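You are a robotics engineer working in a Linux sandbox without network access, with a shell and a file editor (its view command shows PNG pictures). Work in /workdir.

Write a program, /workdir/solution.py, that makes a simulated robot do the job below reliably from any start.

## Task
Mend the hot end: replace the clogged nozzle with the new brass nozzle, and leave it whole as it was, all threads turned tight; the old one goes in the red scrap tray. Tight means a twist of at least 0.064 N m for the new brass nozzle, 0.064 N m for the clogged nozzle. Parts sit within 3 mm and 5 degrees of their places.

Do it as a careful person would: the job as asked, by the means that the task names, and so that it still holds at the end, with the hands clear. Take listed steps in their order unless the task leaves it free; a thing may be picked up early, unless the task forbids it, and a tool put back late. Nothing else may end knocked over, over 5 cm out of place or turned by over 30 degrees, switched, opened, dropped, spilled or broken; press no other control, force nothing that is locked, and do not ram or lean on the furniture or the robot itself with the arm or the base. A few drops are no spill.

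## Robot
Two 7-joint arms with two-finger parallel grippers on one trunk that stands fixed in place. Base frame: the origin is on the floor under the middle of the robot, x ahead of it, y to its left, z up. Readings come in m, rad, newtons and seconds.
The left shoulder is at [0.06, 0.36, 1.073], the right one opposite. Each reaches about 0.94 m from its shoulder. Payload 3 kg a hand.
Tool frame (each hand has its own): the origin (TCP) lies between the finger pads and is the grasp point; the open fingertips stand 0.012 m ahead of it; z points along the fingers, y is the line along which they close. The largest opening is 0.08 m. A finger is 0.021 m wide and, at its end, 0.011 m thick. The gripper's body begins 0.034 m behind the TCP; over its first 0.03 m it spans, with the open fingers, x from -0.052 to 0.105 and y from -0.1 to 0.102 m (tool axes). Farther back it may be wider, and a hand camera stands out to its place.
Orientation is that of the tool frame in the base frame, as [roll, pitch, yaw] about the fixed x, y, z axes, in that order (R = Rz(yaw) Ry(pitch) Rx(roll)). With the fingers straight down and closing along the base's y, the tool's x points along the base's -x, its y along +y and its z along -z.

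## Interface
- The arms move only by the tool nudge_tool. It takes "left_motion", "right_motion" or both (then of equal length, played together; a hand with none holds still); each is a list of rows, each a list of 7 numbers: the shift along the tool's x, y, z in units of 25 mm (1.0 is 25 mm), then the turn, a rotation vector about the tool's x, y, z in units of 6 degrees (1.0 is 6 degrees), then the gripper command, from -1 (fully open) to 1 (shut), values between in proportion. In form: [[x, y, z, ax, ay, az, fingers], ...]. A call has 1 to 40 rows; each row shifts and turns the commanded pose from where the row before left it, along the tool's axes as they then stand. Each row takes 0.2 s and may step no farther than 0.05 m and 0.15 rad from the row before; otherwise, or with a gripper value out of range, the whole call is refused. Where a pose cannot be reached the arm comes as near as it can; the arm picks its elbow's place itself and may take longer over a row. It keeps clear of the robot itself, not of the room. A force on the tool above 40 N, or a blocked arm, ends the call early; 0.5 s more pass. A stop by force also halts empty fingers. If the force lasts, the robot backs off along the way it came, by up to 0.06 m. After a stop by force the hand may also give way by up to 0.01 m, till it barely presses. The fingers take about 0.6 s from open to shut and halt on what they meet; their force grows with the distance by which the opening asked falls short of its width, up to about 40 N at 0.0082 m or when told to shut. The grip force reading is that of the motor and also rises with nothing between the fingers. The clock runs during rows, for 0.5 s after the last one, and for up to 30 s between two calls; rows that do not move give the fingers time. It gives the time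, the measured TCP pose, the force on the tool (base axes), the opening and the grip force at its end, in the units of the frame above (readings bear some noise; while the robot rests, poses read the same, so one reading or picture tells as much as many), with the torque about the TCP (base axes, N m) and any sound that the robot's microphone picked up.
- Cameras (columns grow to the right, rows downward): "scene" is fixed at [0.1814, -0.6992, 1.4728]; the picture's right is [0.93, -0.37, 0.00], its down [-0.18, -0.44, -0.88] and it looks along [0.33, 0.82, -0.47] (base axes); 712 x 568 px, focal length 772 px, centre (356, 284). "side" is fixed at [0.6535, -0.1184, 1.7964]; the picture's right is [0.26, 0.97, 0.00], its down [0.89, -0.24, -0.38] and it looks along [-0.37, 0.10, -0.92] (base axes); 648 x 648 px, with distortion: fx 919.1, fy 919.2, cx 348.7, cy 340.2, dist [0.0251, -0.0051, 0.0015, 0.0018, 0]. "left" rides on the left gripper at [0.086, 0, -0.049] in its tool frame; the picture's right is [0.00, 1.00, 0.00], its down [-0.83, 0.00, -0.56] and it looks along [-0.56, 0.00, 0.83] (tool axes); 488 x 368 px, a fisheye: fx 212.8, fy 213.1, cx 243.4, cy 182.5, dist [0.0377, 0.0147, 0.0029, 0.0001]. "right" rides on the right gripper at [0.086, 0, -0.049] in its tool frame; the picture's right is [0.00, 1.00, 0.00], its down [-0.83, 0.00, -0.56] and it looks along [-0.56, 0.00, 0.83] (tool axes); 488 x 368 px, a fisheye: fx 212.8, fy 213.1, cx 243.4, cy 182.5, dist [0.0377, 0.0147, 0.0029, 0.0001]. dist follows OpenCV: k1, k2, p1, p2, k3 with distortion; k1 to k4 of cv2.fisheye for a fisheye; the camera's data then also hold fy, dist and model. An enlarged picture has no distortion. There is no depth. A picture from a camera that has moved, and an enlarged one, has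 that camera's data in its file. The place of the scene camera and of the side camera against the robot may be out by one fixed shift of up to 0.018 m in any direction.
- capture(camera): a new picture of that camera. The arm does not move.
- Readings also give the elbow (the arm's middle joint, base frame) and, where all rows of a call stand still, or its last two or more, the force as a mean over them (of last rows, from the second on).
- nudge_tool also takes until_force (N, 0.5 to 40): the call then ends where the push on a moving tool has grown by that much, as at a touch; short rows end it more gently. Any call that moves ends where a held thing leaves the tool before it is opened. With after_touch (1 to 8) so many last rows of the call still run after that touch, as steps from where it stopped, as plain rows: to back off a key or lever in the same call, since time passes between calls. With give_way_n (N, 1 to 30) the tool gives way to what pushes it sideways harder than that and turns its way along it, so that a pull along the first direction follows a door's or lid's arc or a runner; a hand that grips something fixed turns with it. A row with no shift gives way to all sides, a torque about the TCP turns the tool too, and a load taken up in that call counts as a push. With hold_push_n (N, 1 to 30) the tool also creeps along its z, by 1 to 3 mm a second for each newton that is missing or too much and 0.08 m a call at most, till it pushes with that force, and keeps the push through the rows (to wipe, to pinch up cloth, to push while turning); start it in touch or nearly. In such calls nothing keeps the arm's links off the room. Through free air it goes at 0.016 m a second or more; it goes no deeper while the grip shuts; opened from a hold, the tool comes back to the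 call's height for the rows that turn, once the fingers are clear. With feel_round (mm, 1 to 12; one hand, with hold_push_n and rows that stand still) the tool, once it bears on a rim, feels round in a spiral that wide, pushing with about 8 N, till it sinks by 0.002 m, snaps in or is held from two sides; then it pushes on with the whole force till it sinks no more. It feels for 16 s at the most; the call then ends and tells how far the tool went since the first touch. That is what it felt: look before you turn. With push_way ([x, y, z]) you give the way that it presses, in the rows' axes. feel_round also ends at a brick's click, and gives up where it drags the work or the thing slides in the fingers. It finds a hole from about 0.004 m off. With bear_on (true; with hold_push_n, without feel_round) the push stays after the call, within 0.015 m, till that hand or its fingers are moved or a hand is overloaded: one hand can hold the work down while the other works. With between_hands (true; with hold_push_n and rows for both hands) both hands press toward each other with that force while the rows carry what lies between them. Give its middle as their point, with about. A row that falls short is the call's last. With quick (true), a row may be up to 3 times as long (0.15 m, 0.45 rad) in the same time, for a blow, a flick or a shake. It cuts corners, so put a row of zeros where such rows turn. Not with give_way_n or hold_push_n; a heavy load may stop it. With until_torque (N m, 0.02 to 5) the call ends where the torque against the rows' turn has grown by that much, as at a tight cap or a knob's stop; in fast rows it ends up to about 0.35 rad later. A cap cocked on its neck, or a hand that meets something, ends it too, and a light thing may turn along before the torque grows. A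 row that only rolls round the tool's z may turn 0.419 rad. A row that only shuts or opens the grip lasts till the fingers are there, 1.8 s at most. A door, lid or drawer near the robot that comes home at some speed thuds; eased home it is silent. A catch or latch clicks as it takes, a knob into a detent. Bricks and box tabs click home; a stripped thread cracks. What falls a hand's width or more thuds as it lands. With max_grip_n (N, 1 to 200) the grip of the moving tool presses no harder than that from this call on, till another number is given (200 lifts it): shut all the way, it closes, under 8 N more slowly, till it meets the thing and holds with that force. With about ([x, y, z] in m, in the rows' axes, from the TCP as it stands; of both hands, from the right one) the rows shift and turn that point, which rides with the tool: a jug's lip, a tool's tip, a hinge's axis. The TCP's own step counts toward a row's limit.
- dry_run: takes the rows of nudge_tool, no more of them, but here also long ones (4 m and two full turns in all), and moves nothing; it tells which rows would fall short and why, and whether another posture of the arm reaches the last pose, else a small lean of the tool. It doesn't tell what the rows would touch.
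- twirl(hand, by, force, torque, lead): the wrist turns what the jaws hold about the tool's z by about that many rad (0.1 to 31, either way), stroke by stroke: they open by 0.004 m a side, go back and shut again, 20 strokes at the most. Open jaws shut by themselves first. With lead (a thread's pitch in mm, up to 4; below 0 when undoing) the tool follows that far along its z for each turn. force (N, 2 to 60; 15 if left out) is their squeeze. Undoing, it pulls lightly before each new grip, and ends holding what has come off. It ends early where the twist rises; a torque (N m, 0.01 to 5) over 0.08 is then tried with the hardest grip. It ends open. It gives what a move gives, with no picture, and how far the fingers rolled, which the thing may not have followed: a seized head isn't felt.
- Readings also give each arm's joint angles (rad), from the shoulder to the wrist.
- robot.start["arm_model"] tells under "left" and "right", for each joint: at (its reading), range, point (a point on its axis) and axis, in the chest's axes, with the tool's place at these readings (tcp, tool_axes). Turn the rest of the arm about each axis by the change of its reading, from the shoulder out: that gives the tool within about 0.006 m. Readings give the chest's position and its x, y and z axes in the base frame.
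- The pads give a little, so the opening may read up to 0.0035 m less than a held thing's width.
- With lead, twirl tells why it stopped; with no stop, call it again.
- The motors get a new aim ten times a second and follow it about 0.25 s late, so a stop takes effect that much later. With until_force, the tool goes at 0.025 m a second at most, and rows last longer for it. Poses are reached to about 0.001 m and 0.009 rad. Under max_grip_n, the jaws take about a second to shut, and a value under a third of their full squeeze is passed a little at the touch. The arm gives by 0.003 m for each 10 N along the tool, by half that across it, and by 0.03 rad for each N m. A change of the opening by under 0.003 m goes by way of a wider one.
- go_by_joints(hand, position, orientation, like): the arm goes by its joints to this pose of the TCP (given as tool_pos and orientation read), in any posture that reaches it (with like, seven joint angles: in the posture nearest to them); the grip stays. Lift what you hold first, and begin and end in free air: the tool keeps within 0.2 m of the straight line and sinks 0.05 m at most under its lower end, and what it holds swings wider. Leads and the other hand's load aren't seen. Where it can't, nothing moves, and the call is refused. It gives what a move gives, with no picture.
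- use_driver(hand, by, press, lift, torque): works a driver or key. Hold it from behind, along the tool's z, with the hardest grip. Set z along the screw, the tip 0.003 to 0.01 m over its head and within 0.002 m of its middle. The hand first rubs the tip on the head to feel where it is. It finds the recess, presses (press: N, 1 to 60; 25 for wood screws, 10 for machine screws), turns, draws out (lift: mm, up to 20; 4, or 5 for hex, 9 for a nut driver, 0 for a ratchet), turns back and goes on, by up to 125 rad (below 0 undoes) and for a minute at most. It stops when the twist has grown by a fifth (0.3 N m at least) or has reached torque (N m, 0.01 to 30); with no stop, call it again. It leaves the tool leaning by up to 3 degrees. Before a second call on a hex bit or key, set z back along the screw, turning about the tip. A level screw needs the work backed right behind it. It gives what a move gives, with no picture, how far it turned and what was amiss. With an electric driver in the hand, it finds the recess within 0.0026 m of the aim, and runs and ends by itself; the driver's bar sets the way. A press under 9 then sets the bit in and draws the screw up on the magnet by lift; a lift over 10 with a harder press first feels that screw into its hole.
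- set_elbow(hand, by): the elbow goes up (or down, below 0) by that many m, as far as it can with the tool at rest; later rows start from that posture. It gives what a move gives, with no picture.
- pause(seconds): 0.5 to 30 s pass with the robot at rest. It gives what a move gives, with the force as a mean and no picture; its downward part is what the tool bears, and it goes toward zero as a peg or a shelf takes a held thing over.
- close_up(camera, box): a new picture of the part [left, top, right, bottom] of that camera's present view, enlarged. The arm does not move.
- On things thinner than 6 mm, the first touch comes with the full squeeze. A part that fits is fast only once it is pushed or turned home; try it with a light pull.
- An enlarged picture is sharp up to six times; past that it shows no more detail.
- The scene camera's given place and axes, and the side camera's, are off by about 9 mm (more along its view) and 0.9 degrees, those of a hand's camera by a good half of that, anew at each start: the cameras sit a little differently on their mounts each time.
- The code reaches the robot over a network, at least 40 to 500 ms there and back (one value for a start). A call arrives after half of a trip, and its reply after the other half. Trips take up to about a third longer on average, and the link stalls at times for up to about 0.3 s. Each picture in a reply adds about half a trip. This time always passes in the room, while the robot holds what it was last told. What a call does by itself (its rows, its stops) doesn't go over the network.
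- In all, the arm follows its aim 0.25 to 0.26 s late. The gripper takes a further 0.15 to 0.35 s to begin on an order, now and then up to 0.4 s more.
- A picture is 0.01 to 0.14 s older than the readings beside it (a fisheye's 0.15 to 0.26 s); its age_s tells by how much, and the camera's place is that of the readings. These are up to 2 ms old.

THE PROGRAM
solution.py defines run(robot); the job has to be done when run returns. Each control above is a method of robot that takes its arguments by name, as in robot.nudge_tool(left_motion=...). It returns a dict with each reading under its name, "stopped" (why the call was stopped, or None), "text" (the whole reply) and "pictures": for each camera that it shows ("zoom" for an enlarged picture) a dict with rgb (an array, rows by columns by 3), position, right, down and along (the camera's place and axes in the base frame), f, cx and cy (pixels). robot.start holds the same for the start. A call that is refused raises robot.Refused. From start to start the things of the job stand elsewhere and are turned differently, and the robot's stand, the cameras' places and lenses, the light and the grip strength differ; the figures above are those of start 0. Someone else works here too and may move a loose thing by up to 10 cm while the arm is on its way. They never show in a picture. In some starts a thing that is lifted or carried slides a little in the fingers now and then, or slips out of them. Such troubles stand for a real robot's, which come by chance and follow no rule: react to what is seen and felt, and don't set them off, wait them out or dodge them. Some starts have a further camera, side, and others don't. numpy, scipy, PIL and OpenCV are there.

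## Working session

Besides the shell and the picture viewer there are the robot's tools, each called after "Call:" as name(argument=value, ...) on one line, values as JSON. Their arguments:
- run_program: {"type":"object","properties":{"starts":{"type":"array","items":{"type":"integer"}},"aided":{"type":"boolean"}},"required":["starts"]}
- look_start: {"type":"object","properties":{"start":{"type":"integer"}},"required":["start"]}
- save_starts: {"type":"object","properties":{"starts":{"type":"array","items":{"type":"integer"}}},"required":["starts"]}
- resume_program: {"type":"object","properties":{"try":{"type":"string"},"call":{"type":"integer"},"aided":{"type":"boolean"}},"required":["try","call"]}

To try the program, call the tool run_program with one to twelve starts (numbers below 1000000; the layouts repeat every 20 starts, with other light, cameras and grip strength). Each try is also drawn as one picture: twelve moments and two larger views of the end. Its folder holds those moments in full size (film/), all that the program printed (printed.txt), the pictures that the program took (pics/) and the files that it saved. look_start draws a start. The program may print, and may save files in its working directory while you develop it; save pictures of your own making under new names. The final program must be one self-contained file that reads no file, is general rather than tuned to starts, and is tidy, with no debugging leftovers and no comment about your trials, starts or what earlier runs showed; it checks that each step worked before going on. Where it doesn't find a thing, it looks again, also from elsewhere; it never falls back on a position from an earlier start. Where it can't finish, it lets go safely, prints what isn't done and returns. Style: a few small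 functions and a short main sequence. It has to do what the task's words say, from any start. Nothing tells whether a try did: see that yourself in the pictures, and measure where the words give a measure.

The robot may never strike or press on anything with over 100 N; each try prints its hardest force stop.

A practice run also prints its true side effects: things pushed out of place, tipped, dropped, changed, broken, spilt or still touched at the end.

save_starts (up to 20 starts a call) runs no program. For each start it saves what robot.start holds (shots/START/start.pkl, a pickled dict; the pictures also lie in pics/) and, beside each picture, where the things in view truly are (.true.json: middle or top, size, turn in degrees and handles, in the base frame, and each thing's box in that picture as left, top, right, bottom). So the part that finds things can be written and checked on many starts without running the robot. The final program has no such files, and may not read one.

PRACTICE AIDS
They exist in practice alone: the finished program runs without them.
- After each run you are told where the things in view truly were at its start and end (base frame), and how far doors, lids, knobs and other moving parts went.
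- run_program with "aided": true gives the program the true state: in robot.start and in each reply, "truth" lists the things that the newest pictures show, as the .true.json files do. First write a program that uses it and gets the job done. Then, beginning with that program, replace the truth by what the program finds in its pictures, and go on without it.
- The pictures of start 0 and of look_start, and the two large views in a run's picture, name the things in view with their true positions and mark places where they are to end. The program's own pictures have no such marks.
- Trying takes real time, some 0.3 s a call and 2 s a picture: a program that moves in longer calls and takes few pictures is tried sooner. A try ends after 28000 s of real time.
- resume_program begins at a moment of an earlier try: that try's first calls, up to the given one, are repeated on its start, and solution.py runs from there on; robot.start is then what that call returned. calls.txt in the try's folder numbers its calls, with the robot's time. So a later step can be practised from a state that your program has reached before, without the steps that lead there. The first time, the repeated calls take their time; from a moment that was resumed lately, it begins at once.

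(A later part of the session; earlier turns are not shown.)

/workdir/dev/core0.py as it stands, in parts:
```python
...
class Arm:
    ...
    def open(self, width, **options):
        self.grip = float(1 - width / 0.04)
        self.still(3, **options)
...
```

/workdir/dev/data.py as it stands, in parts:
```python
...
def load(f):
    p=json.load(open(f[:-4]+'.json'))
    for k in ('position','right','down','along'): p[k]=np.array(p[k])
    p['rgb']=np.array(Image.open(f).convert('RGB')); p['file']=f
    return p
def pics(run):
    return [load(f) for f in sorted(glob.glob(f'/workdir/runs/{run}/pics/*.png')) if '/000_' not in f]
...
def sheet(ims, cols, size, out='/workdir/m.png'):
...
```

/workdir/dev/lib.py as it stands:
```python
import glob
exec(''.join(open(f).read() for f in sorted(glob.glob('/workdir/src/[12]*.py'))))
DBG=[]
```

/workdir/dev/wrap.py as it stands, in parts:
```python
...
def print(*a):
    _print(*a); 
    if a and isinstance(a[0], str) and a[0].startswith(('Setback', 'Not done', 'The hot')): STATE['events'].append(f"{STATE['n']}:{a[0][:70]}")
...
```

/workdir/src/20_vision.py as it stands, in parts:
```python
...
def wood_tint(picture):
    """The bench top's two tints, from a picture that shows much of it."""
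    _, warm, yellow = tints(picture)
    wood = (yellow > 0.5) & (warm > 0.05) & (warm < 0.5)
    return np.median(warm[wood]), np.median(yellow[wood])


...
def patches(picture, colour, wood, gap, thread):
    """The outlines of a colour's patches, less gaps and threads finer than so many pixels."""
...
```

```bash
cd /workdir; cut -c1-200 runs/021_start3/printed.txt | grep -a -A48 "come off" | head -60;  grep -a "twirl" runs/021_start2/printed.txt | cut -c1-260; grep -a -B8 -A8 "not go into" runs/021_start3/printed.txt | cut -c1-360 | head -18
```

```text
 64  215.4 twirl [0.435  0.0589 0.9961] yaw -84 lean 0 w 0.0126 {'by': -31, 'force': 25, 'lead': -1.0} fingers rolled: -12.566 | strokes: 5 | stopped: it has come off its thread and is still held
 65  216.8 nudge [0.4358 0.0584 1.0229] yaw -84 lean 0 w 0.0126  hold [ 0.5  0.  10. ] true [0.6 0.2 9.9] tilt 1 
 66  222.0 nudge [ 0.4373 -0.0258  1.0276] yaw 119 lean 0 w 0.0001  hold [ 0.5  0.  10. ] true [-29.4  34.6 120.5] tilt 90 heard: thud | stopped in row 23 (right hand): the held thing left the tool
Setback: the clogged nozzle slipped out of the fingers
 67  226.1 nudge [ 0.4394 -0.0908  1.1486] yaw 0 lean 0 w 0.0001  
      [69] rest1 scrap tray q 0.70 [ 0.4378 -0.0913  0.9105] tilt 0 head 49 yaw 90.1 err [ 2.8 -1.3 -0.5] (true tilt 0 yaw -90.0)
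 70  227.7 nudge [ 0.4394 -0.0908  1.1495] yaw -0 lean 0 w 0.0001  
      [72] rest1 clogged nozzle q 0.66 [ 0.3761 -0.0326  0.9104] tilt 62 head 131 yaw 159.3 err [ 1.1 -3.6  3.4] (true tilt 90 yaw -146.0)
 73  232.8 nudge [ 0.3755 -0.0318  1.0139] yaw 69 lean 0 w 0.0001  
 76  236.1 nudge [ 0.3759 -0.0331  1.0117] yaw 149 lean 0 w 0.0001  
      [78] rest2 clogged nozzle q 0.58 [ 0.3755 -0.0304  0.9066] tilt 83 head 125 yaw 126.2 err [ 0.5 -1.4 -0.4] (true tilt 90 yaw -146.0)
Setback: the hand finds no room around the clogged nozzle
 79  244.3 nudge [ 0.4388 -0.0911  1.15  ] yaw -0 lean 0 w 0.0001  
      [81] rest1 scrap tray q 0.70 [ 0.4377 -0.0913  0.9107] tilt 0 head -11 yaw 89.8 err [ 2.7 -1.3 -0.3] (true tilt 0 yaw -90.0)
 82  246.2 nudge [ 0.3751 -0.031   1.148 ] yaw -0 lean 0 w 0.0001  
      [84] rest1 clogged nozzle q 0.81 [ 0.3747 -0.0306  0.909 ] tilt 77 head 128 yaw 126.7 err [-0.3 -1.6  2. ] (true tilt 90 yaw -146.0)
 85  249.8 nudge [ 0.3734 -0.0319  1.0135] yaw -27 lean -0 w 0.0001  
 88  253.1 nudge [ 0.3762 -0.0293  1.0129] yaw 53 lean 0 w 0.0001  
      [90] rest2 clogged nozzle q 0.74 [ 0.3753 -0.0306  0.907 ] tilt 84 head 126 yaw 125.4 err [ 0.3 -1.6 -0. ] (true tilt 90 yaw -146.0)
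Setback: the hand finds no room around the clogged nozzle
 91  258.8 nudge [ 0.438  -0.0924  1.1497] yaw 0 lean -0 w 0.0001  
      [93] rest1 scrap tray q 0.70 [ 0.438  -0.0917  0.9108] tilt 0 head -3 yaw 89.9 err [ 3.  -1.7 -0.2] (true tilt 0 yaw -90.0)
 94  260.7 nudge [ 0.3748 -0.0322  1.1482] yaw 0 lean -0 w 0.0001  
      [96] rest1 clogged nozzle q 0.80 [ 0.3752 -0.0306  0.9087] tilt 76 head 128 yaw 126.6 err [ 0.2 -1.6  1.7] (true tilt 90 yaw -146.0)
 97  264.4 nudge [ 0.3743 -0.0295  1.0135] yaw 0 lean 0 w 0.0001  
100  267.8 nudge [ 0.3746 -0.0292  1.0128] yaw 80 lean 0 w 0.0001  
      [102] rest2 clogged nozzle q 0.67 [ 0.3755 -0.0311  0.9072] tilt 82 head 126 yaw 125.7 err [ 0.5 -2.1  0.2] (true tilt 90 yaw -146.0)
Setback: the hand finds no room around the clogged nozzle
103  273.6 nudge [ 0.4368 -0.0931  1.1493] yaw -0 lean -0 w 0.0001  
      [105] rest1 scrap tray q 0.70 [ 0.4381 -0.0913  0.9107] tilt 0 head 14 yaw 89.9 err [ 3.1 -1.3 -0.3] (true tilt 0 yaw -90.0)
106  275.6 nudge [ 0.376  -0.0312  1.1488] yaw -0 lean 0 w 0.0001  
      [108] rest1 clogged nozzle q 0.80 [ 0.375 -0.031  0.909] tilt 76 head 128 yaw 126.5 err [ 0. -2.  2.] (true tilt 90 yaw -146.0)
109  280.4 nudge [ 0.3745 -0.0299  1.0131] yaw 73 lean 0 w 0.0001  
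112  283.7 nudge [ 0.3763 -0.0308  1.0119] yaw 153 lean 0 w 0.0001  
      [114] rest2 clogged nozzle q 0.57 [ 0.3757 -0.0304  0.9065] tilt 83 head 124 yaw 126.2 err [ 0.7 -1.4 -0.5] (true tilt 90 yaw -146.0)
116  288.5 nudge [ 0.3763 -0.0307  1.0119] yaw 153 lean 0 w 0.0262 {'max_grip_n': 200} 
117  289.6 nudge [ 0.3762 -0.0306  1.0155] yaw 153 lean -0 w 0.0262  
118  297.4 nudge [ 0.3757 -0.031   1.0157] yaw -55 lean 40 w 0.0262  
119  298.7 nudge [ 0.3758 -0.0316  0.9457] yaw -56 lean 40 w 0.0262  
      [120] fit clogged nozzle q 0.01 [ 0.3681 -0.0372  0.9064] tilt 83 head 124 yaw 136.2 err [ 11.1 -83.2  -0.6] (true tilt 90 yaw -162.0)
Setback: the clogged nozzle has moved
121  300.6 nudge [ 0.3747 -0.0309  1.0165] yaw -56 lean 40 w 0.0262  
122  304.2 nudge [ 0.4384 -0.0911  1.1488] yaw 0 lean 0 w 0.0262  
      [124] rest1 scrap tray q 0.69 [ 0.4375 -0.0914  0.9107] tilt 0 head 5 yaw 89.8 err [ 2.5 -1.4 -0.3] (true tilt 0 yaw -90.0)
125  306.0 nudge [ 0.3767 -0.0302  1.1504] yaw -0 lean -0 w 0.0262  
      [127] rest1 clogged nozzle q 0.81 [0.3579 0.0444 0.9067] tilt 63 head 117 yaw 120.4 err [ 0.9 -1.6 -0.3] (true tilt 90 yaw -162.0)
128  309.3 nudge [0.3576 0.0454 1.0125] yaw 22 lean 0 w 0.0262  
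131  312.6 nudge [0.3578 0.0434 1.0121] yaw -58 lean -0 w 0.0262  
      [133] rest2 clogged nozzle q 0.78 [0.3578 0.0452 0.9067] tilt 86 head 108 yaw 108.9 err [ 0.8 -0.8 -0.3] (true tilt 90 yaw -162.0)
 61  172.9 twirl [0.3845 0.1105 0.9896] yaw -77 lean 0 w 0.0206 {'by': -31, 'force': 25, 'lead': -1.0} fingers rolled: -15.882 | strokes: 6
 63  232.7 twirl [0.3841 0.1095 0.9966] yaw -77 lean 0 w 0.0125 {'by': -31, 'force': 25, 'lead': -1.0} fingers rolled: -12.566 | strokes: 5 | stopped: it has come off its thread and is still held
114  380.4 twirl [0.3849 0.1101 0.9877] yaw -88 lean -1 w 0.0217 {'by': 31, 'force': 25, 'lead': 1.0, 'torque': 0.13} fingers rolled: 18.85 | strokes: 7
118  456.7 twirl [0.385  0.11   0.9869] yaw 25 lean 0 w 0.0216 {'by': 31, 'force': 25, 'lead': 1.0, 'torque': 0.13} fingers rolled: 11.659 | strokes: 8
122  522.2 twirl [0.385  0.1093 0.9878] yaw -85 lean -0 w 0.0218 {'by': 31, 'force': 25, 'lead': 1.0, 'torque': 0.13} fingers rolled: 12.392 | strokes: 8
126  589.9 twirl [0.385  0.1101 0.9864] yaw 36 lean -0 w 0.0217 {'by': 31, 'force': 25, 'lead': 1.0, 'torque': 0.13} fingers rolled: 7.348 | strokes: 7
129  660.1 twirl [0.3847 0.1102 0.9879] yaw 177 lean 1 w 0.0219 {'by': 31, 'force': 25, 'lead': 1.0, 'torque': 0.13} fingers rolled: 10.105 | strokes: 8 | stopped: the twist at the wrist rose to the torque asked for
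      [246] fit silicone sock q 0.86 [0.5517 0.0592 0.9116] tilt 0 head -16 yaw 164.7 err [ 0.7  0.2 -0.4] (true tilt 0 yaw 75.0)
247  558.7 nudge [0.5516 0.0592 0.9184] yaw 165 lean -0 w 0.0256 {'max_grip_n': 30} 
249  561.0 nudge [0.5526 0.0601 1.0179] yaw 165 lean -0 w 0.0256  hold [0.2 0.  6.8] true [-0.5  0.3  5.9] tilt 0 
250  566.7 nudge [0.435  0.0585 1.018 ] yaw -0 lean -0 w 0.0256  hold [0.2 0.  6.8] true [-1.  -0.5  8. ] tilt 0 
251  567.9 nudge [0.4358 0.0594 1.0145] yaw -0 lean 0 w 0.0256  hold [0.2 0.  6.8] true [-0.2 -0.4  8.5] tilt 1 
      [252] fit silicone sock q 0.67 [0.4356 0.0594 1.0064] tilt 0 head -156 yaw -0.1 err [-0.4  0.4  0.4] (true tilt 1 yaw -90.0)
253  569.4 nudge [0.4359 0.0593 0.9932] yaw -0 lean 0 w 0.0256 {'until_force': 3} hold [ 0.2 -0.   8.1] true [-1.1 -0.3  8.2] tilt 1 
254  575.1 nudge [0.4371 0.0608 0.9916] yaw -0 lean 1 w 0.0256 {'hold_push_n': 8, 'feel_round': 2} hold [ 0.2 -0.   8.1] true [-1.   0.2  8.6] tilt 1 the right tool went since the first touch: [0.0015, 0.0013, 0.0] | stopped in row 5 (right hand): it sank and bears again, or is held from two sides
Setback: the silicone sock does not go into its place
256  576.6 nudge [0.4363 0.062  1.0191] yaw 0 lean 1 w 0.0256  hold [ 0.2 -0.   8.1] true [-0.8  0.   8.1] tilt 1 
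257  577.8 nudge [0.437  0.0599 1.0189] yaw 0 lean 1 w 0.0256  hold [ 0.2 -0.   8.1] true [-0.1  0.1  8.9] tilt 1 
258  579.0 nudge [0.4357 0.0594 1.0164] yaw -0 lean 0 w 0.0256  hold [ 0.2 -0.   8.1] true [-0.3 -0.4  8.4] tilt 1 
      [259] fit silicone sock q 0.62 [0.4355 0.0594 1.008 ] tilt 0 head 104 yaw -0.0 err [-0.5  0.4  0. ] (true tilt 1 yaw -90.0)
260  580.6 nudge [0.4368 0.0583 0.9936] yaw -0 lean -0 w 0.0256 {'until_force': 3} hold [0.2 0.  8.4] true [-0.2 -0.3  8.6] tilt 0 
261  581.7 nudge [0.4367 0.0593 0.9934] yaw -0 lean 0 w 0.0256  hold [0.2 0.  8.4] true [-0.3 -0.3  8.4] tilt 1 
262  589.3 nudge [0.4342 0.0599 0.9807] yaw -0 lean -0 w 0.0256 {'hold_push_n': 8, 'feel_round': 3} hold [0.2 0.  8.4] true [-0.7  0.1  8.7] tilt 0 the right tool went since the first touch: [-0.0022, 0.0004, -0.0108] | heard: snap | stopped in row 5 (right hand): it sank and bears again, or is held from two sides
263  590.7 nudge [0.4342 0.0599 0.9807] yaw -0 lean -0 w 0.0384 {'max_grip_n': 200} 
264  592.0 nudge [0.4345 0.0589 1.0118] yaw -0 lean -0 w 0.0384  
```

```bash
cd /workdir; cat >> dev/data.py <<'EOF'
def indexed(run):
    ps=pics(run); ix=json.load(open(f'/workdir/runs/{run}/index.json'))
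    for p,i in zip(ps,ix): p.update(i); p['run']=run
    return ps
EOF
python3 - <<'EOF'
import sys; sys.path.insert(0,'/workdir/dev')
from data import *
from lib import *
ps=indexed('021_start3'); wood=wood_tint([p for p in ps if 'zoom' not in p['file'] and p['call']<30][-1])
sel=[p for p in ps if 66<p['call']<=79]
ims=[]
for p in sel:
    im=p['rgb'].copy(); cv2.drawContours(im,patches(p,'soot',wood,5 if 'zoom' in p['file'] else 3,3),-1,(0,255,255),1); ims.append(im); print(p['call'],p['why'][-2:])
sheet(ims,4,400)
EOF
```

```text
68 ['overlook', 'look']
69 ['sight', 'look_at']
71 ['overlook', 'look']
72 ['sight', 'look_at']
74 ['sight', 'look_at']
75 ['locate', 'look']
77 ['sight', 'look_at']
78 ['locate', 'look']
```

View /workdir/m.png

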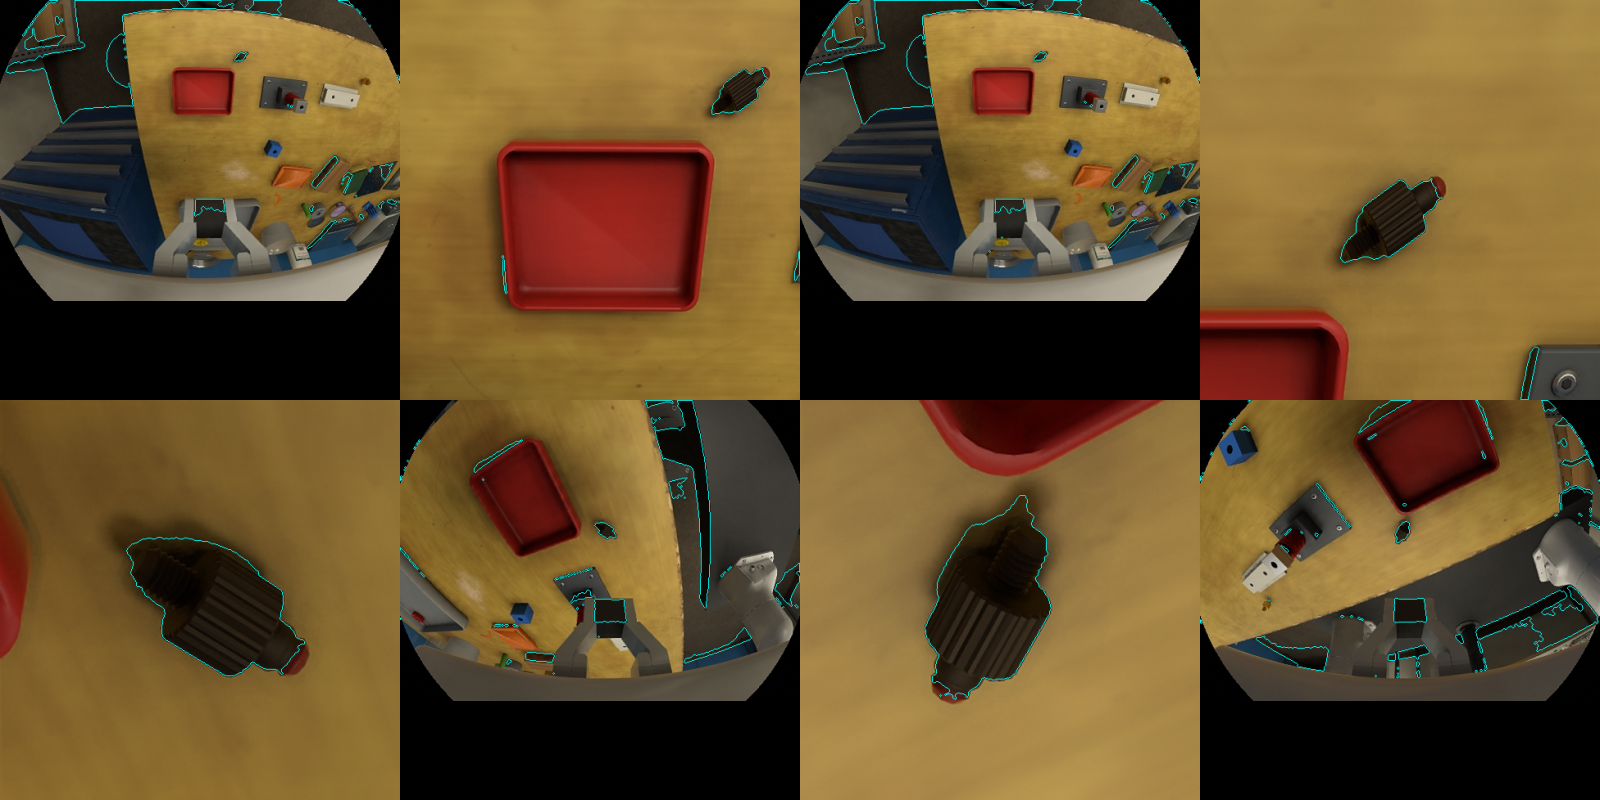

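```bash
cd /workdir; cut -c1-220 runs/021_start2/printed.txt | grep -a -A42 "rest2 new" ; grep -a "twirl" runs/02[01]_start*/printed.txt | sed 's/.*start\([0-9]*\)\/printed.txt: *[0-9]* *[0-9.]* twirl \[[^ ]* *[^ ]* *\([^ ]*\) *\].*by.: \(-*31\).*rolled: \([-0-9.]*\) | strokes: \([0-9]*\)\(.\{0,18\}\).*/\1 \2 \4 \5/' | awk '{a[$1]=a[$1]" | "$2" "$3" "$4} END{for(k in a) print k,a[k]}' | sort -n
```

```text
      [86] rest2 new brass nozzle q 0.85 [0.2992 0.1804 0.9125] tilt 0 head 0 yaw -0.0 err [ 0.2 -0.6 -0.5] (true tilt 0 yaw 121.0)
 88  274.9 nudge [0.3022 0.1797 1.0128] yaw -46 lean -0 w 0.0265 {'max_grip_n': 200} 
 89  276.7 nudge [0.2993 0.1801 1.0111] yaw -30 lean 0 w 0.0265  
 90  278.3 nudge [0.2989 0.1799 0.9485] yaw -30 lean 0 w 0.0265  
      [91] fit new brass nozzle q 0.76 [0.2992 0.1802 0.9126] tilt 0 head 0 yaw -0.0 err [ 0.2 -0.8 -0.4] (true tilt 0 yaw 121.0)
 92  280.8 nudge [0.2989 0.1817 0.919 ] yaw -30 lean 0 w 0.0265 {'until_force': 3} 
 93  282.2 nudge [0.2996 0.1804 0.9191] yaw -30 lean 0 w 0.0265  
      [94] fit new brass nozzle q 0.72 [0.2993 0.1801 0.9127] tilt 0 head 0 yaw -0.0 err [ 0.3 -0.9 -0.3] (true tilt 0 yaw 121.0)
 95  284.9 nudge [0.2996 0.1804 0.919 ] yaw -30 lean 0 w 0.0125 {'max_grip_n': 30} 
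 97  287.7 nudge [0.2999 0.1814 1.0211] yaw -30 lean 0 w 0.0125  hold [ 0.4 -0.   6.5] true [1.1 0.1 5.1] tilt 0 
 98  290.1 nudge [0.3864 0.1098 1.0216] yaw -0 lean -0 w 0.0125  hold [ 0.4 -0.   6.5] true [0.4 0.2 5.6] tilt 0 
      [99] fit new brass nozzle q 0.35 [0.3861 0.1098 1.0156] tilt 0 head 110 yaw 30.0 err [ 1.1 -0.2 -0.4] (true tilt 0 yaw 151.0)
100  292.5 nudge [0.3844 0.1091 0.9935] yaw -0 lean 0 w 0.0125 {'until_force': 3} hold [ 0.4 -0.   6. ] true [ 0.4 -0.1  5.5] tilt 0 
101  293.9 nudge [0.3865 0.1098 0.9939] yaw -0 lean -0 w 0.0125  hold [ 0.4 -0.   6. ] true [0.5 0.2 5.9] tilt 0 
102  295.3 nudge [0.3847 0.1095 0.9927] yaw -0 lean -0 w 0.0125  hold [ 0.4 -0.   6. ] true [0.7 0.5 5.7] tilt 0 
103  296.7 nudge [0.3861 0.1097 0.9937] yaw -0 lean 0 w 0.0125  hold [ 0.4 -0.   6. ] true [1.1 0.3 5.7] tilt 0 
104  301.3 nudge [0.386  0.11   0.9854] yaw -0 lean 0 w 0.0125 {'hold_push_n': 5, 'feel_round': 2} hold [ 0.4 -0.   6. ] true [1.  0.  5.4] tilt 0 the right tool went since the first touch: [0.0, 0.0, 0.0] | stopped in r
105  302.9 nudge [0.386  0.11   0.9854] yaw -0 lean 0 w 0.0265 {'max_grip_n': 200} 
106  304.3 nudge [0.386  0.11   0.9854] yaw -0 lean 0 w 0.0296 {'max_grip_n': 200} 
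107  305.9 nudge [0.3869 0.1093 1.0115] yaw -0 lean 0 w 0.0296  
108  309.7 nudge [0.3841 0.1106 1.0123] yaw 92 lean 0 w 0.0296  
109  311.1 nudge [0.386  0.1106 1.0108] yaw 93 lean -0 w 0.0296  
      [110] fit new brass nozzle q 0.67 [0.3854 0.1098 0.9786] tilt 0 head 0 yaw -0.1 err [ 0.4 -0.2 -1.4] (true tilt 0 yaw 150.0)
111  313.0 nudge [0.3851 0.1086 0.9896] yaw 93 lean -0 w 0.0296  
112  314.4 nudge [0.3858 0.1091 0.9883] yaw 93 lean -0 w 0.0296  
113  315.8 nudge [0.3851 0.1101 0.9896] yaw 93 lean -0 w 0.0296  
114  380.4 twirl [0.3849 0.1101 0.9877] yaw -88 lean -1 w 0.0217 {'by': 31, 'force': 25, 'lead': 1.0, 'torque': 0.13} fingers rolled: 18.85 | strokes: 7
115  382.0 nudge [0.3849 0.1101 0.9877] yaw -88 lean -1 w 0.0294 {'max_grip_n': 200} 
      [116] fit new brass nozzle q 0.60 [0.3852 0.1095 0.9761] tilt 0 head 0 yaw -0.1 err [ 0.2 -0.5 -0.9] (true tilt 0 yaw 150.0)
117  383.9 nudge [0.3849 0.11   0.9867] yaw -88 lean -1 w 0.0294  
118  456.7 twirl [0.385  0.11   0.9869] yaw 25 lean 0 w 0.0216 {'by': 31, 'force': 25, 'lead': 1.0, 'torque': 0.13} fingers rolled: 11.659 | strokes: 8
119  458.3 nudge [0.385  0.1099 0.9869] yaw 25 lean 0 w 0.0298 {'max_grip_n': 200} 
      [120] fit new brass nozzle q 0.61 [0.3852 0.1098 0.975 ] tilt 0 head 0 yaw -0.1 err [ 0.2 -0.2 -1. ] (true tilt 0 yaw 150.0)
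121  460.2 nudge [0.3856 0.1092 0.9859] yaw 25 lean 0 w 0.0298  
122  522.2 twirl [0.385  0.1093 0.9878] yaw -85 lean -0 w 0.0218 {'by': 31, 'force': 25, 'lead': 1.0, 'torque': 0.13} fingers rolled: 12.392 | strokes: 8
123  523.8 nudge [0.385  0.1093 0.9878] yaw -85 lean -0 w 0.0295 {'max_grip_n': 200} 
      [124] fit new brass nozzle q 0.59 [0.3853 0.1095 0.975 ] tilt 0 head 0 yaw -0.1 err [ 0.3 -0.5 -1. ] (true tilt 0 yaw 150.0)
125  525.7 nudge [0.3849 0.1092 0.9854] yaw -85 lean -0 w 0.0295  
126  589.9 twirl [0.385  0.1101 0.9864] yaw 36 lean -0 w 0.0217 {'by': 31, 'force': 25, 'lead': 1.0, 'torque': 0.13} fingers rolled: 7.348 | strokes: 7
127  591.7 nudge [0.385  0.1101 0.9864] yaw 36 lean -0 w 0.0298 {'max_grip_n': 200} 
      [128] fit new brass nozzle q 0.59 [0.3853 0.1097 0.9752] tilt 0 head 0 yaw -0.1 err [ 0.3 -0.3 -0.8] (true tilt 0 yaw 150.0)
129  660.1 twirl [0.3847 0.1102 0.9879] yaw 177 lean 1 w 0.0219 {'by': 31, 'force': 25, 'lead': 1.0, 'torque': 0.13} fingers rolled: 10.105 | strokes: 8 | stopped: the twist at the wrist rose to the torque asked for
130  662.0 nudge [0.3847 0.1102 0.9879] yaw 177 lean 1 w 0.0299 {'max_grip_n': 200} 
runs/021_start12/printed.txt:  | 64 160.1 twirl | 66 236.8 twirl | 71 259.6 twirl
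runs/021_start12/printed.txt:123  | 404.7 twirl [
runs/021_start12/printed.txt:130  | 471.5 twirl [
runs/021_start13/printed.txt:  | 57 143.3 twirl | 60 203.1 twirl
runs/021_start13/printed.txt:110  | 334.0 twirl [
runs/021_start13/printed.txt:116  | 386.6 twirl [
runs/021_start4/printed.txt:  | 58 159.1 twirl | 59 230.5 twirl
runs/021_start4/printed.txt:110  | 373.1 twirl [
runs/021_start4/printed.txt:114  | 424.8 twirl [
runs/021_start6/printed.txt:  | 61 150.5 twirl | 62 208.2 twirl
runs/021_start6/printed.txt:108  | 334.5 twirl [
runs/021_start6/printed.txt:111  | 391.6 twirl [
runs/021_start8/printed.txt:  | 60 143.7 twirl | 62 216.3 twirl
runs/021_start8/printed.txt:113  | 354.9 twirl [
runs/021_start8/printed.txt:117  | 428.1 twirl [
runs/021_start8/printed.txt:121  | 459.8 twirl [
runs/021_start9/printed.txt:  | 65 160.8 twirl | 66 219.2 twirl
runs/021_start9/printed.txt:113  | 358.8 twirl [
runs/021_start9/printed.txt:116  | 414.2 twirl [
1  | 0.9885 -15.882 6 | 0.9943 -12.566 5 | 0.9868 17.977 7 | 0.9858 7.889 5
2  | 0.9896 -15.882 6 | 0.9966 -12.566 5 | 0.9877 18.85 7 | 0.9869 11.659 8 | 0.9878 12.392 8 | 0.9864 7.348 7 | 0.9879 10.105 8
3  | 0.9888 -15.882 6 | 0.9961 -12.566 5 | 0.9868 18.675 7 | 0.9853 6.545 5
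5  | 0.9888 -15.01 6 | 0.9908 -15.708 6 | 0.9963 -3.142 2 | 0.9874 18.326 7 | 0.9857 7.383 5
7  | 0.989 -15.708 6 | 0.996 -12.566 5 | 0.9863 18.326 7 | 0.9857 7.889 6
10  | 0.9866 -15.184 6 | 0.994 -12.566 5 | 0.9856 17.977 7 | 0.9841 7.435 5
11  | 0.9885 -11.886 8 | 0.9966 -15.882 6 | 0.9869 18.151 7 | 0.9854 7.575 5
14  | 0.9877 -15.01 6 | 0.9944 -12.741 5 | 0.9861 18.85 7 | 0.9845 6.353 5
15  | 0.9878 -15.184 6 | 0.9945 -12.566 5 | 0.9861 17.977 7 | 0.9859 7.435 5
19  | 0.9885 -14.835 6 | 0.9962 -12.741 5 | 0.9866 18.326 7 | 0.9852 7.714 6
```

```bash
cd /workdir; grep -n "torque" dev/p*.py dev/a1.py dev/base*.py | cut -c1-220; grep -a -l "crack" runs/*/printed.txt; grep -a -h "twirl" runs/00*/printed.txt | cut -c1-330 | head -30
```

```text
dev/p5.py:24:        a.note(robot.twirl(hand='left', by=9.4, force=20, lead=1.0, torque=0.09)); a.show('twirl'); print(extra(a.last))
dev/p6.py:4:        a.note(a.robot.pause(seconds=0.5)); v.append(a.torque[2])
dev/p7.py:7:        a.note(robot.twirl(hand='left', by=1.5, force=40, lead=1.0, torque=tq)); a.show(f'twirl {tq}'); print(extra(a.last))
dev/a1.py:166:        a.last = robot.twirl(hand=hand, by=31, force=25, lead=1.0, torque=0.13); a.log('twirl')
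dev/base.py:21:    def torque(s): return np.array(s.last[s.hand+'_wrist_torque'])
dev/base.py:48:        print(tag, 't', r['time'], 'pos', s.pos.round(4), 'ori', r[s.hand+'_orientation'], 'F', s.force, 'T', s.torque, 'w', s.width, 'gf', r[s.hand+'_gripper_force'], 'stop', r['stopped'], 'pics', list(r.
twirl t 59.3 pos [0.4867 0.01   0.9803] ori [3.14, 0.007, -3.072] F [-0.6  0.2  0.7] T [0.   0.06 0.  ] w 0.0317 gf 0.1 stop it turns too hard, or the strokes slip, at about 2.21 N m pics []
twirl t 70.2 pos [0.4873 0.0103 0.9802] ori [-3.136, 0.007, -3.024] F [0.4 0.5 0.7] T [-0.04 -0.07 -0.19] w 0.0219 gf 39.8 stop the force on the tool passed its limit at 40 N (the readings are from after the stop); the commanded pose is now the measured one pics []
twirl t 82.5 pos [0.4879 0.0108 0.9805] ori [-3.137, 0.012, -2.963] F [0.6 0.7 0.1] T [ 0.   -0.02  0.04] w 0.0347 gf 0.1 stop it turns too hard, or the strokes slip, at about 1.44 N m pics []
twirl t 95.0 pos [0.4879 0.0106 0.9805] ori [3.137, 0.019, -2.897] F [-0.9  0.4 -0.6] T [0. 0. 0.] w 0.0359 gf 0.1 stop it turns too hard, or the strokes slip, at about 1.48 N m pics []
twirl t 106.1 pos [0.4881 0.0108 0.9806] ori [3.131, 0.021, -2.852] F [-0.8  0.3 -0.6] T [-0.27 -0.31 -0.09] w 0.0248 gf 40.0 stop the force on the tool passed its limit at 40 N (the readings are from after the stop); the commanded pose is now the measured one pics []
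twirl t 118.4 pos [0.4882 0.011  0.9805] ori [3.126, 0.026, -2.773] F [ 0.3 -0.6  0.6] T [ 0.01 -0.01  0.  ] w 0.0388 gf 0.1 stop it turns too hard, or the strokes slip, at about 1.45 N m pics []
twirl t 129.2 pos [0.4882 0.011  0.9806] ori [3.119, 0.026, -2.747] F [-1.3 -0.3  0.1] T [-0.2  -0.31  0.05] w 0.0259 gf 39.7 stop the force on the tool passed its limit at 40 N (the readings are from after the stop); the commanded pose is now the measured one pics []
twirl t 139.4 pos [0.488  0.011  0.9806] ori [3.12, 0.028, -2.719] F [-1.1  0.2  0. ] T [-0.43 -0.44  0.05] w 0.0261 gf 40.5 stop the force on the tool passed its limit at 40 N (the readings are from after the stop); the commanded pose is now the measured one pics []
twirl t 61.2 pos [0.4845 0.0099 0.9851] ori [3.136, 0.0, 3.14] F [-0.1 -0.4  0.4] T [ 0.   -0.01  0.01] w 0.0217 gf 0.2 stop None pics []
twirl t 94.0 pos [0.4845 0.01   0.986 ] ori [3.14, -0.009, 3.141] F [-0.4  0.2 -0.8] T [ 0.   -0.02  0.02] w 0.0217 gf 0.0 stop None pics []
twirl t 126.8 pos [0.4851 0.0099 0.987 ] ori [-3.136, -0.007, 3.138] F [-1.   0.6 -0.4] T [ 0.04 -0.02  0.01] w 0.0217 gf 0.0 stop None pics []
twirl t 160.0 pos [0.4848 0.01   0.9875] ori [-3.131, -0.014, 3.135] F [-1.3 -0.2 -0.8] T [ 0.    0.   -0.01] w 0.0218 gf 0.1 stop None pics []
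twirl t 178.4 pos [0.4853 0.0107 0.9929] ori [3.14, -0.019, -2.1] F [0.5 0.3 0.5] T [-0.02  0.01  0.02] w 0.0132 gf 17.2 stop it has come off its thread and is still held pics []
twirl t 240.2 pos [0.4852 0.01   0.9868] ori [-3.136, 0.0, 0.024] F [ 0.   0.  -0.3] T [-0.02  0.01  0.02] w 0.0221 gf 0.0 stop None pics []
twirl t 279.2 pos [0.485  0.0098 0.9863] ori [-3.13, 0.007, 0.045] F [ 0.7 -0.2 -0.1] T [-0.01  0.    0.01] w 0.0221 gf 0.1 stop None pics []
twirl t 315.3 pos [0.4848 0.0096 0.9849] ori [-3.138, -0.004, 0.829] F [-0.4  0.2  0.8] T [ 0.01 -0.01  0.02] w 0.0221 gf 0.0 stop the twist at the wrist rose to the torque asked for pics []
twirl 0.07 t 326.2 pos [0.485  0.0099 0.9835] ori [-3.134, -0.009, 1.063] F [ 0.7  0.1 -0.1] T [ 0.03  0.03 -0.04] w 0.0212 gf 0.0 stop the twist at the wrist rose to the torque asked for pics []
twirl 0.09 t 338.6 pos [0.4849 0.0098 0.9834] ori [-3.135, -0.009, 1.039] F [ 0.5 -0.7  1.2] T [-0.04  0.01  0.04] w 0.0212 gf 0.1 stop the twist at the wrist rose to the torque asked for pics []
twirl 0.11 t 350.7 pos [0.4846 0.0094 0.9834] ori [-3.136, -0.009, 0.946] F [ 0.  -0.1  0. ] T [ 0.03  0.01 -0.01] w 0.0212 gf 0.0 stop the twist at the wrist rose to the torque asked for pics []
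twirl 0.13 t 363.1 pos [0.4849 0.0099 0.9833] ori [-3.14, -0.011, 0.737] F [ 0.5 -0.8  0.3] T [ 0.01 -0.02  0.  ] w 0.0205 gf 0.0 stop the twist at the wrist rose to the torque asked for pics []
twirl 0.16 t 377.0 pos [0.4845 0.0098 0.9834] ori [-3.142, -0.012, 0.353] F [ 0.4  0.7 -0.6] T [-0.01 -0.01  0.03] w 0.0215 gf 0.1 stop the twist at the wrist rose to the torque asked for pics []
twirl 0.2 t 390.7 pos [0.4844 0.0101 0.9833] ori [3.141, -0.014, -0.11] F [0.3 0.7 0.6] T [-0.01  0.   -0.03] w 0.0215 gf 0.0 stop the twist at the wrist rose to the torque asked for pics []
twirl 0.25 t 406.6 pos [0.4848 0.0101 0.9834] ori [-3.138, -0.016, -0.558] F [0.6 0.6 0.8] T [ 0.01 -0.02  0.01] w 0.0214 gf 0.1 stop None pics []
twirl 0.3 t 428.9 pos [0.4847 0.0101 0.9835] ori [3.137, -0.019, 0.037] F [-0.2 -0.2 -0.5] T [ 0.02 -0.04  0.01] w 0.0204 gf 0.0 stop None pics []
twirl 0.4 t 443.0 pos [0.4847 0.0103 0.9837] ori [-3.14, -0.016, -0.416] F [ 0.2 -0.2  0.3] T [ 0.01  0.03 -0.02] w 0.0216 gf 0.0 stop None pics []
twirl 0.6 t 456.5 pos [0.4846 0.0105 0.9836] ori [-3.14, -0.014, -0.862] F [ 0.  -0.8 -0.2] T [-0.01 -0.02 -0.01] w 0.0216 gf 0.1 stop None pics []
```

```bash
cd /workdir; for s in 4 6 8 9 12 13; do grep -a "twirl" runs/021_start$s/printed.txt | sed 's/{.*}//' | cut -c1-140; echo; done
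```

```text
 58  159.1 twirl [ 0.4849 -0.0403  0.9875] yaw -113 lean 0 w 0.0218  fingers rolled: -15.882 | strokes: 6
 59  230.5 twirl [ 0.4854 -0.039   0.9963] yaw -133 lean 1 w 0.0129  fingers rolled: -15.359 | strokes: 6 | stopped: it has come off its thr
110  373.1 twirl [ 0.4852 -0.0404  0.9849] yaw -56 lean -0 w 0.0216  fingers rolled: 17.977 | strokes: 7
114  424.8 twirl [ 0.4846 -0.0403  0.9843] yaw 29 lean -0 w 0.0213  fingers rolled: 7.906 | strokes: 5 | stopped: the twist at the wrist ros

 61  150.5 twirl [ 0.4349 -0.0403  0.9879] yaw -132 lean 0 w 0.0215  fingers rolled: -15.184 | strokes: 6
 62  208.2 twirl [ 0.4348 -0.0404  0.9948] yaw -132 lean 0 w 0.0126  fingers rolled: -12.566 | strokes: 5 | stopped: it has come off its thr
108  334.5 twirl [ 0.435  -0.0398  0.9855] yaw -63 lean -0 w 0.0216  fingers rolled: 18.151 | strokes: 7
111  391.6 twirl [ 0.435  -0.0396  0.9851] yaw 81 lean 0 w 0.0215  fingers rolled: 7.976 | strokes: 6 | stopped: the twist at the wrist rose

 60  143.7 twirl [ 0.3847 -0.0401  0.9885] yaw 42 lean -0 w 0.0216  fingers rolled: -14.835 | strokes: 6
 62  216.3 twirl [ 0.3846 -0.0395  0.9964] yaw 42 lean -1 w 0.0129  fingers rolled: -15.708 | strokes: 6 | stopped: it has come off its thre
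113  354.9 twirl [ 0.3849 -0.0402  0.9888] yaw 62 lean -1 w 0.0219  fingers rolled: 13.456 | strokes: 8
117  428.1 twirl [ 0.3852 -0.0399  0.9853] yaw -157 lean 1 w 0.022  fingers rolled: 13.247 | strokes: 7
121  459.8 twirl [ 0.385  -0.0403  0.9855] yaw -105 lean 1 w 0.0213  fingers rolled: 3.194 | strokes: 4 | stopped: the twist at the wrist ro

 65  160.8 twirl [ 0.3851 -0.04    0.9891] yaw -129 lean 0 w 0.0217  fingers rolled: -15.184 | strokes: 6
 66  219.2 twirl [ 0.3846 -0.04    0.9961] yaw -128 lean -0 w 0.0127  fingers rolled: -12.566 | strokes: 5 | stopped: it has come off its th
113  358.8 twirl [ 0.3851 -0.0402  0.986 ] yaw -58 lean -1 w 0.0205  fingers rolled: 18.151 | strokes: 7
116  414.2 twirl [ 0.3847 -0.0397  0.9845] yaw 127 lean -0 w 0.0212  fingers rolled: 6.789 | strokes: 6 | stopped: the twist at the wrist ro

 64  160.1 twirl [ 0.2853 -0.0395  0.9882] yaw -118 lean 0 w 0.0217  fingers rolled: -15.184 | strokes: 6
 66  236.8 twirl [ 0.285  -0.0402  0.9925] yaw -68 lean -0 w 0.0217  fingers rolled: -16.581 | strokes: 6
 71  259.6 twirl [ 0.284  -0.04    0.9977] yaw -68 lean 0 w 0.0126  fingers rolled: -3.142 | strokes: 2 | stopped: it has come off its threa
123  404.7 twirl [ 0.2851 -0.0401  0.9867] yaw -48 lean 0 w 0.0219  fingers rolled: 18.151 | strokes: 7
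130  471.5 twirl [ 0.285  -0.04    0.9848] yaw 50 lean 0 w 0.0208  fingers rolled: 10.838 | strokes: 6 | stopped: the twist at the wrist ros

 57  143.3 twirl [ 0.3349 -0.09    0.9879] yaw 34 lean -0 w 0.0207  fingers rolled: -14.835 | strokes: 6
 60  203.1 twirl [ 0.334  -0.0899  0.9944] yaw 34 lean -0 w 0.0126  fingers rolled: -12.566 | strokes: 5 | stopped: it has come off its thre
110  334.0 twirl [ 0.3348 -0.0895  0.9874] yaw 114 lean 1 w 0.0216  fingers rolled: 18.326 | strokes: 7
116  386.6 twirl [ 0.3346 -0.0901  0.9868] yaw -122 lean -0 w 0.0217  fingers rolled: 7.191 | strokes: 5 | stopped: the twist at the wrist r
```

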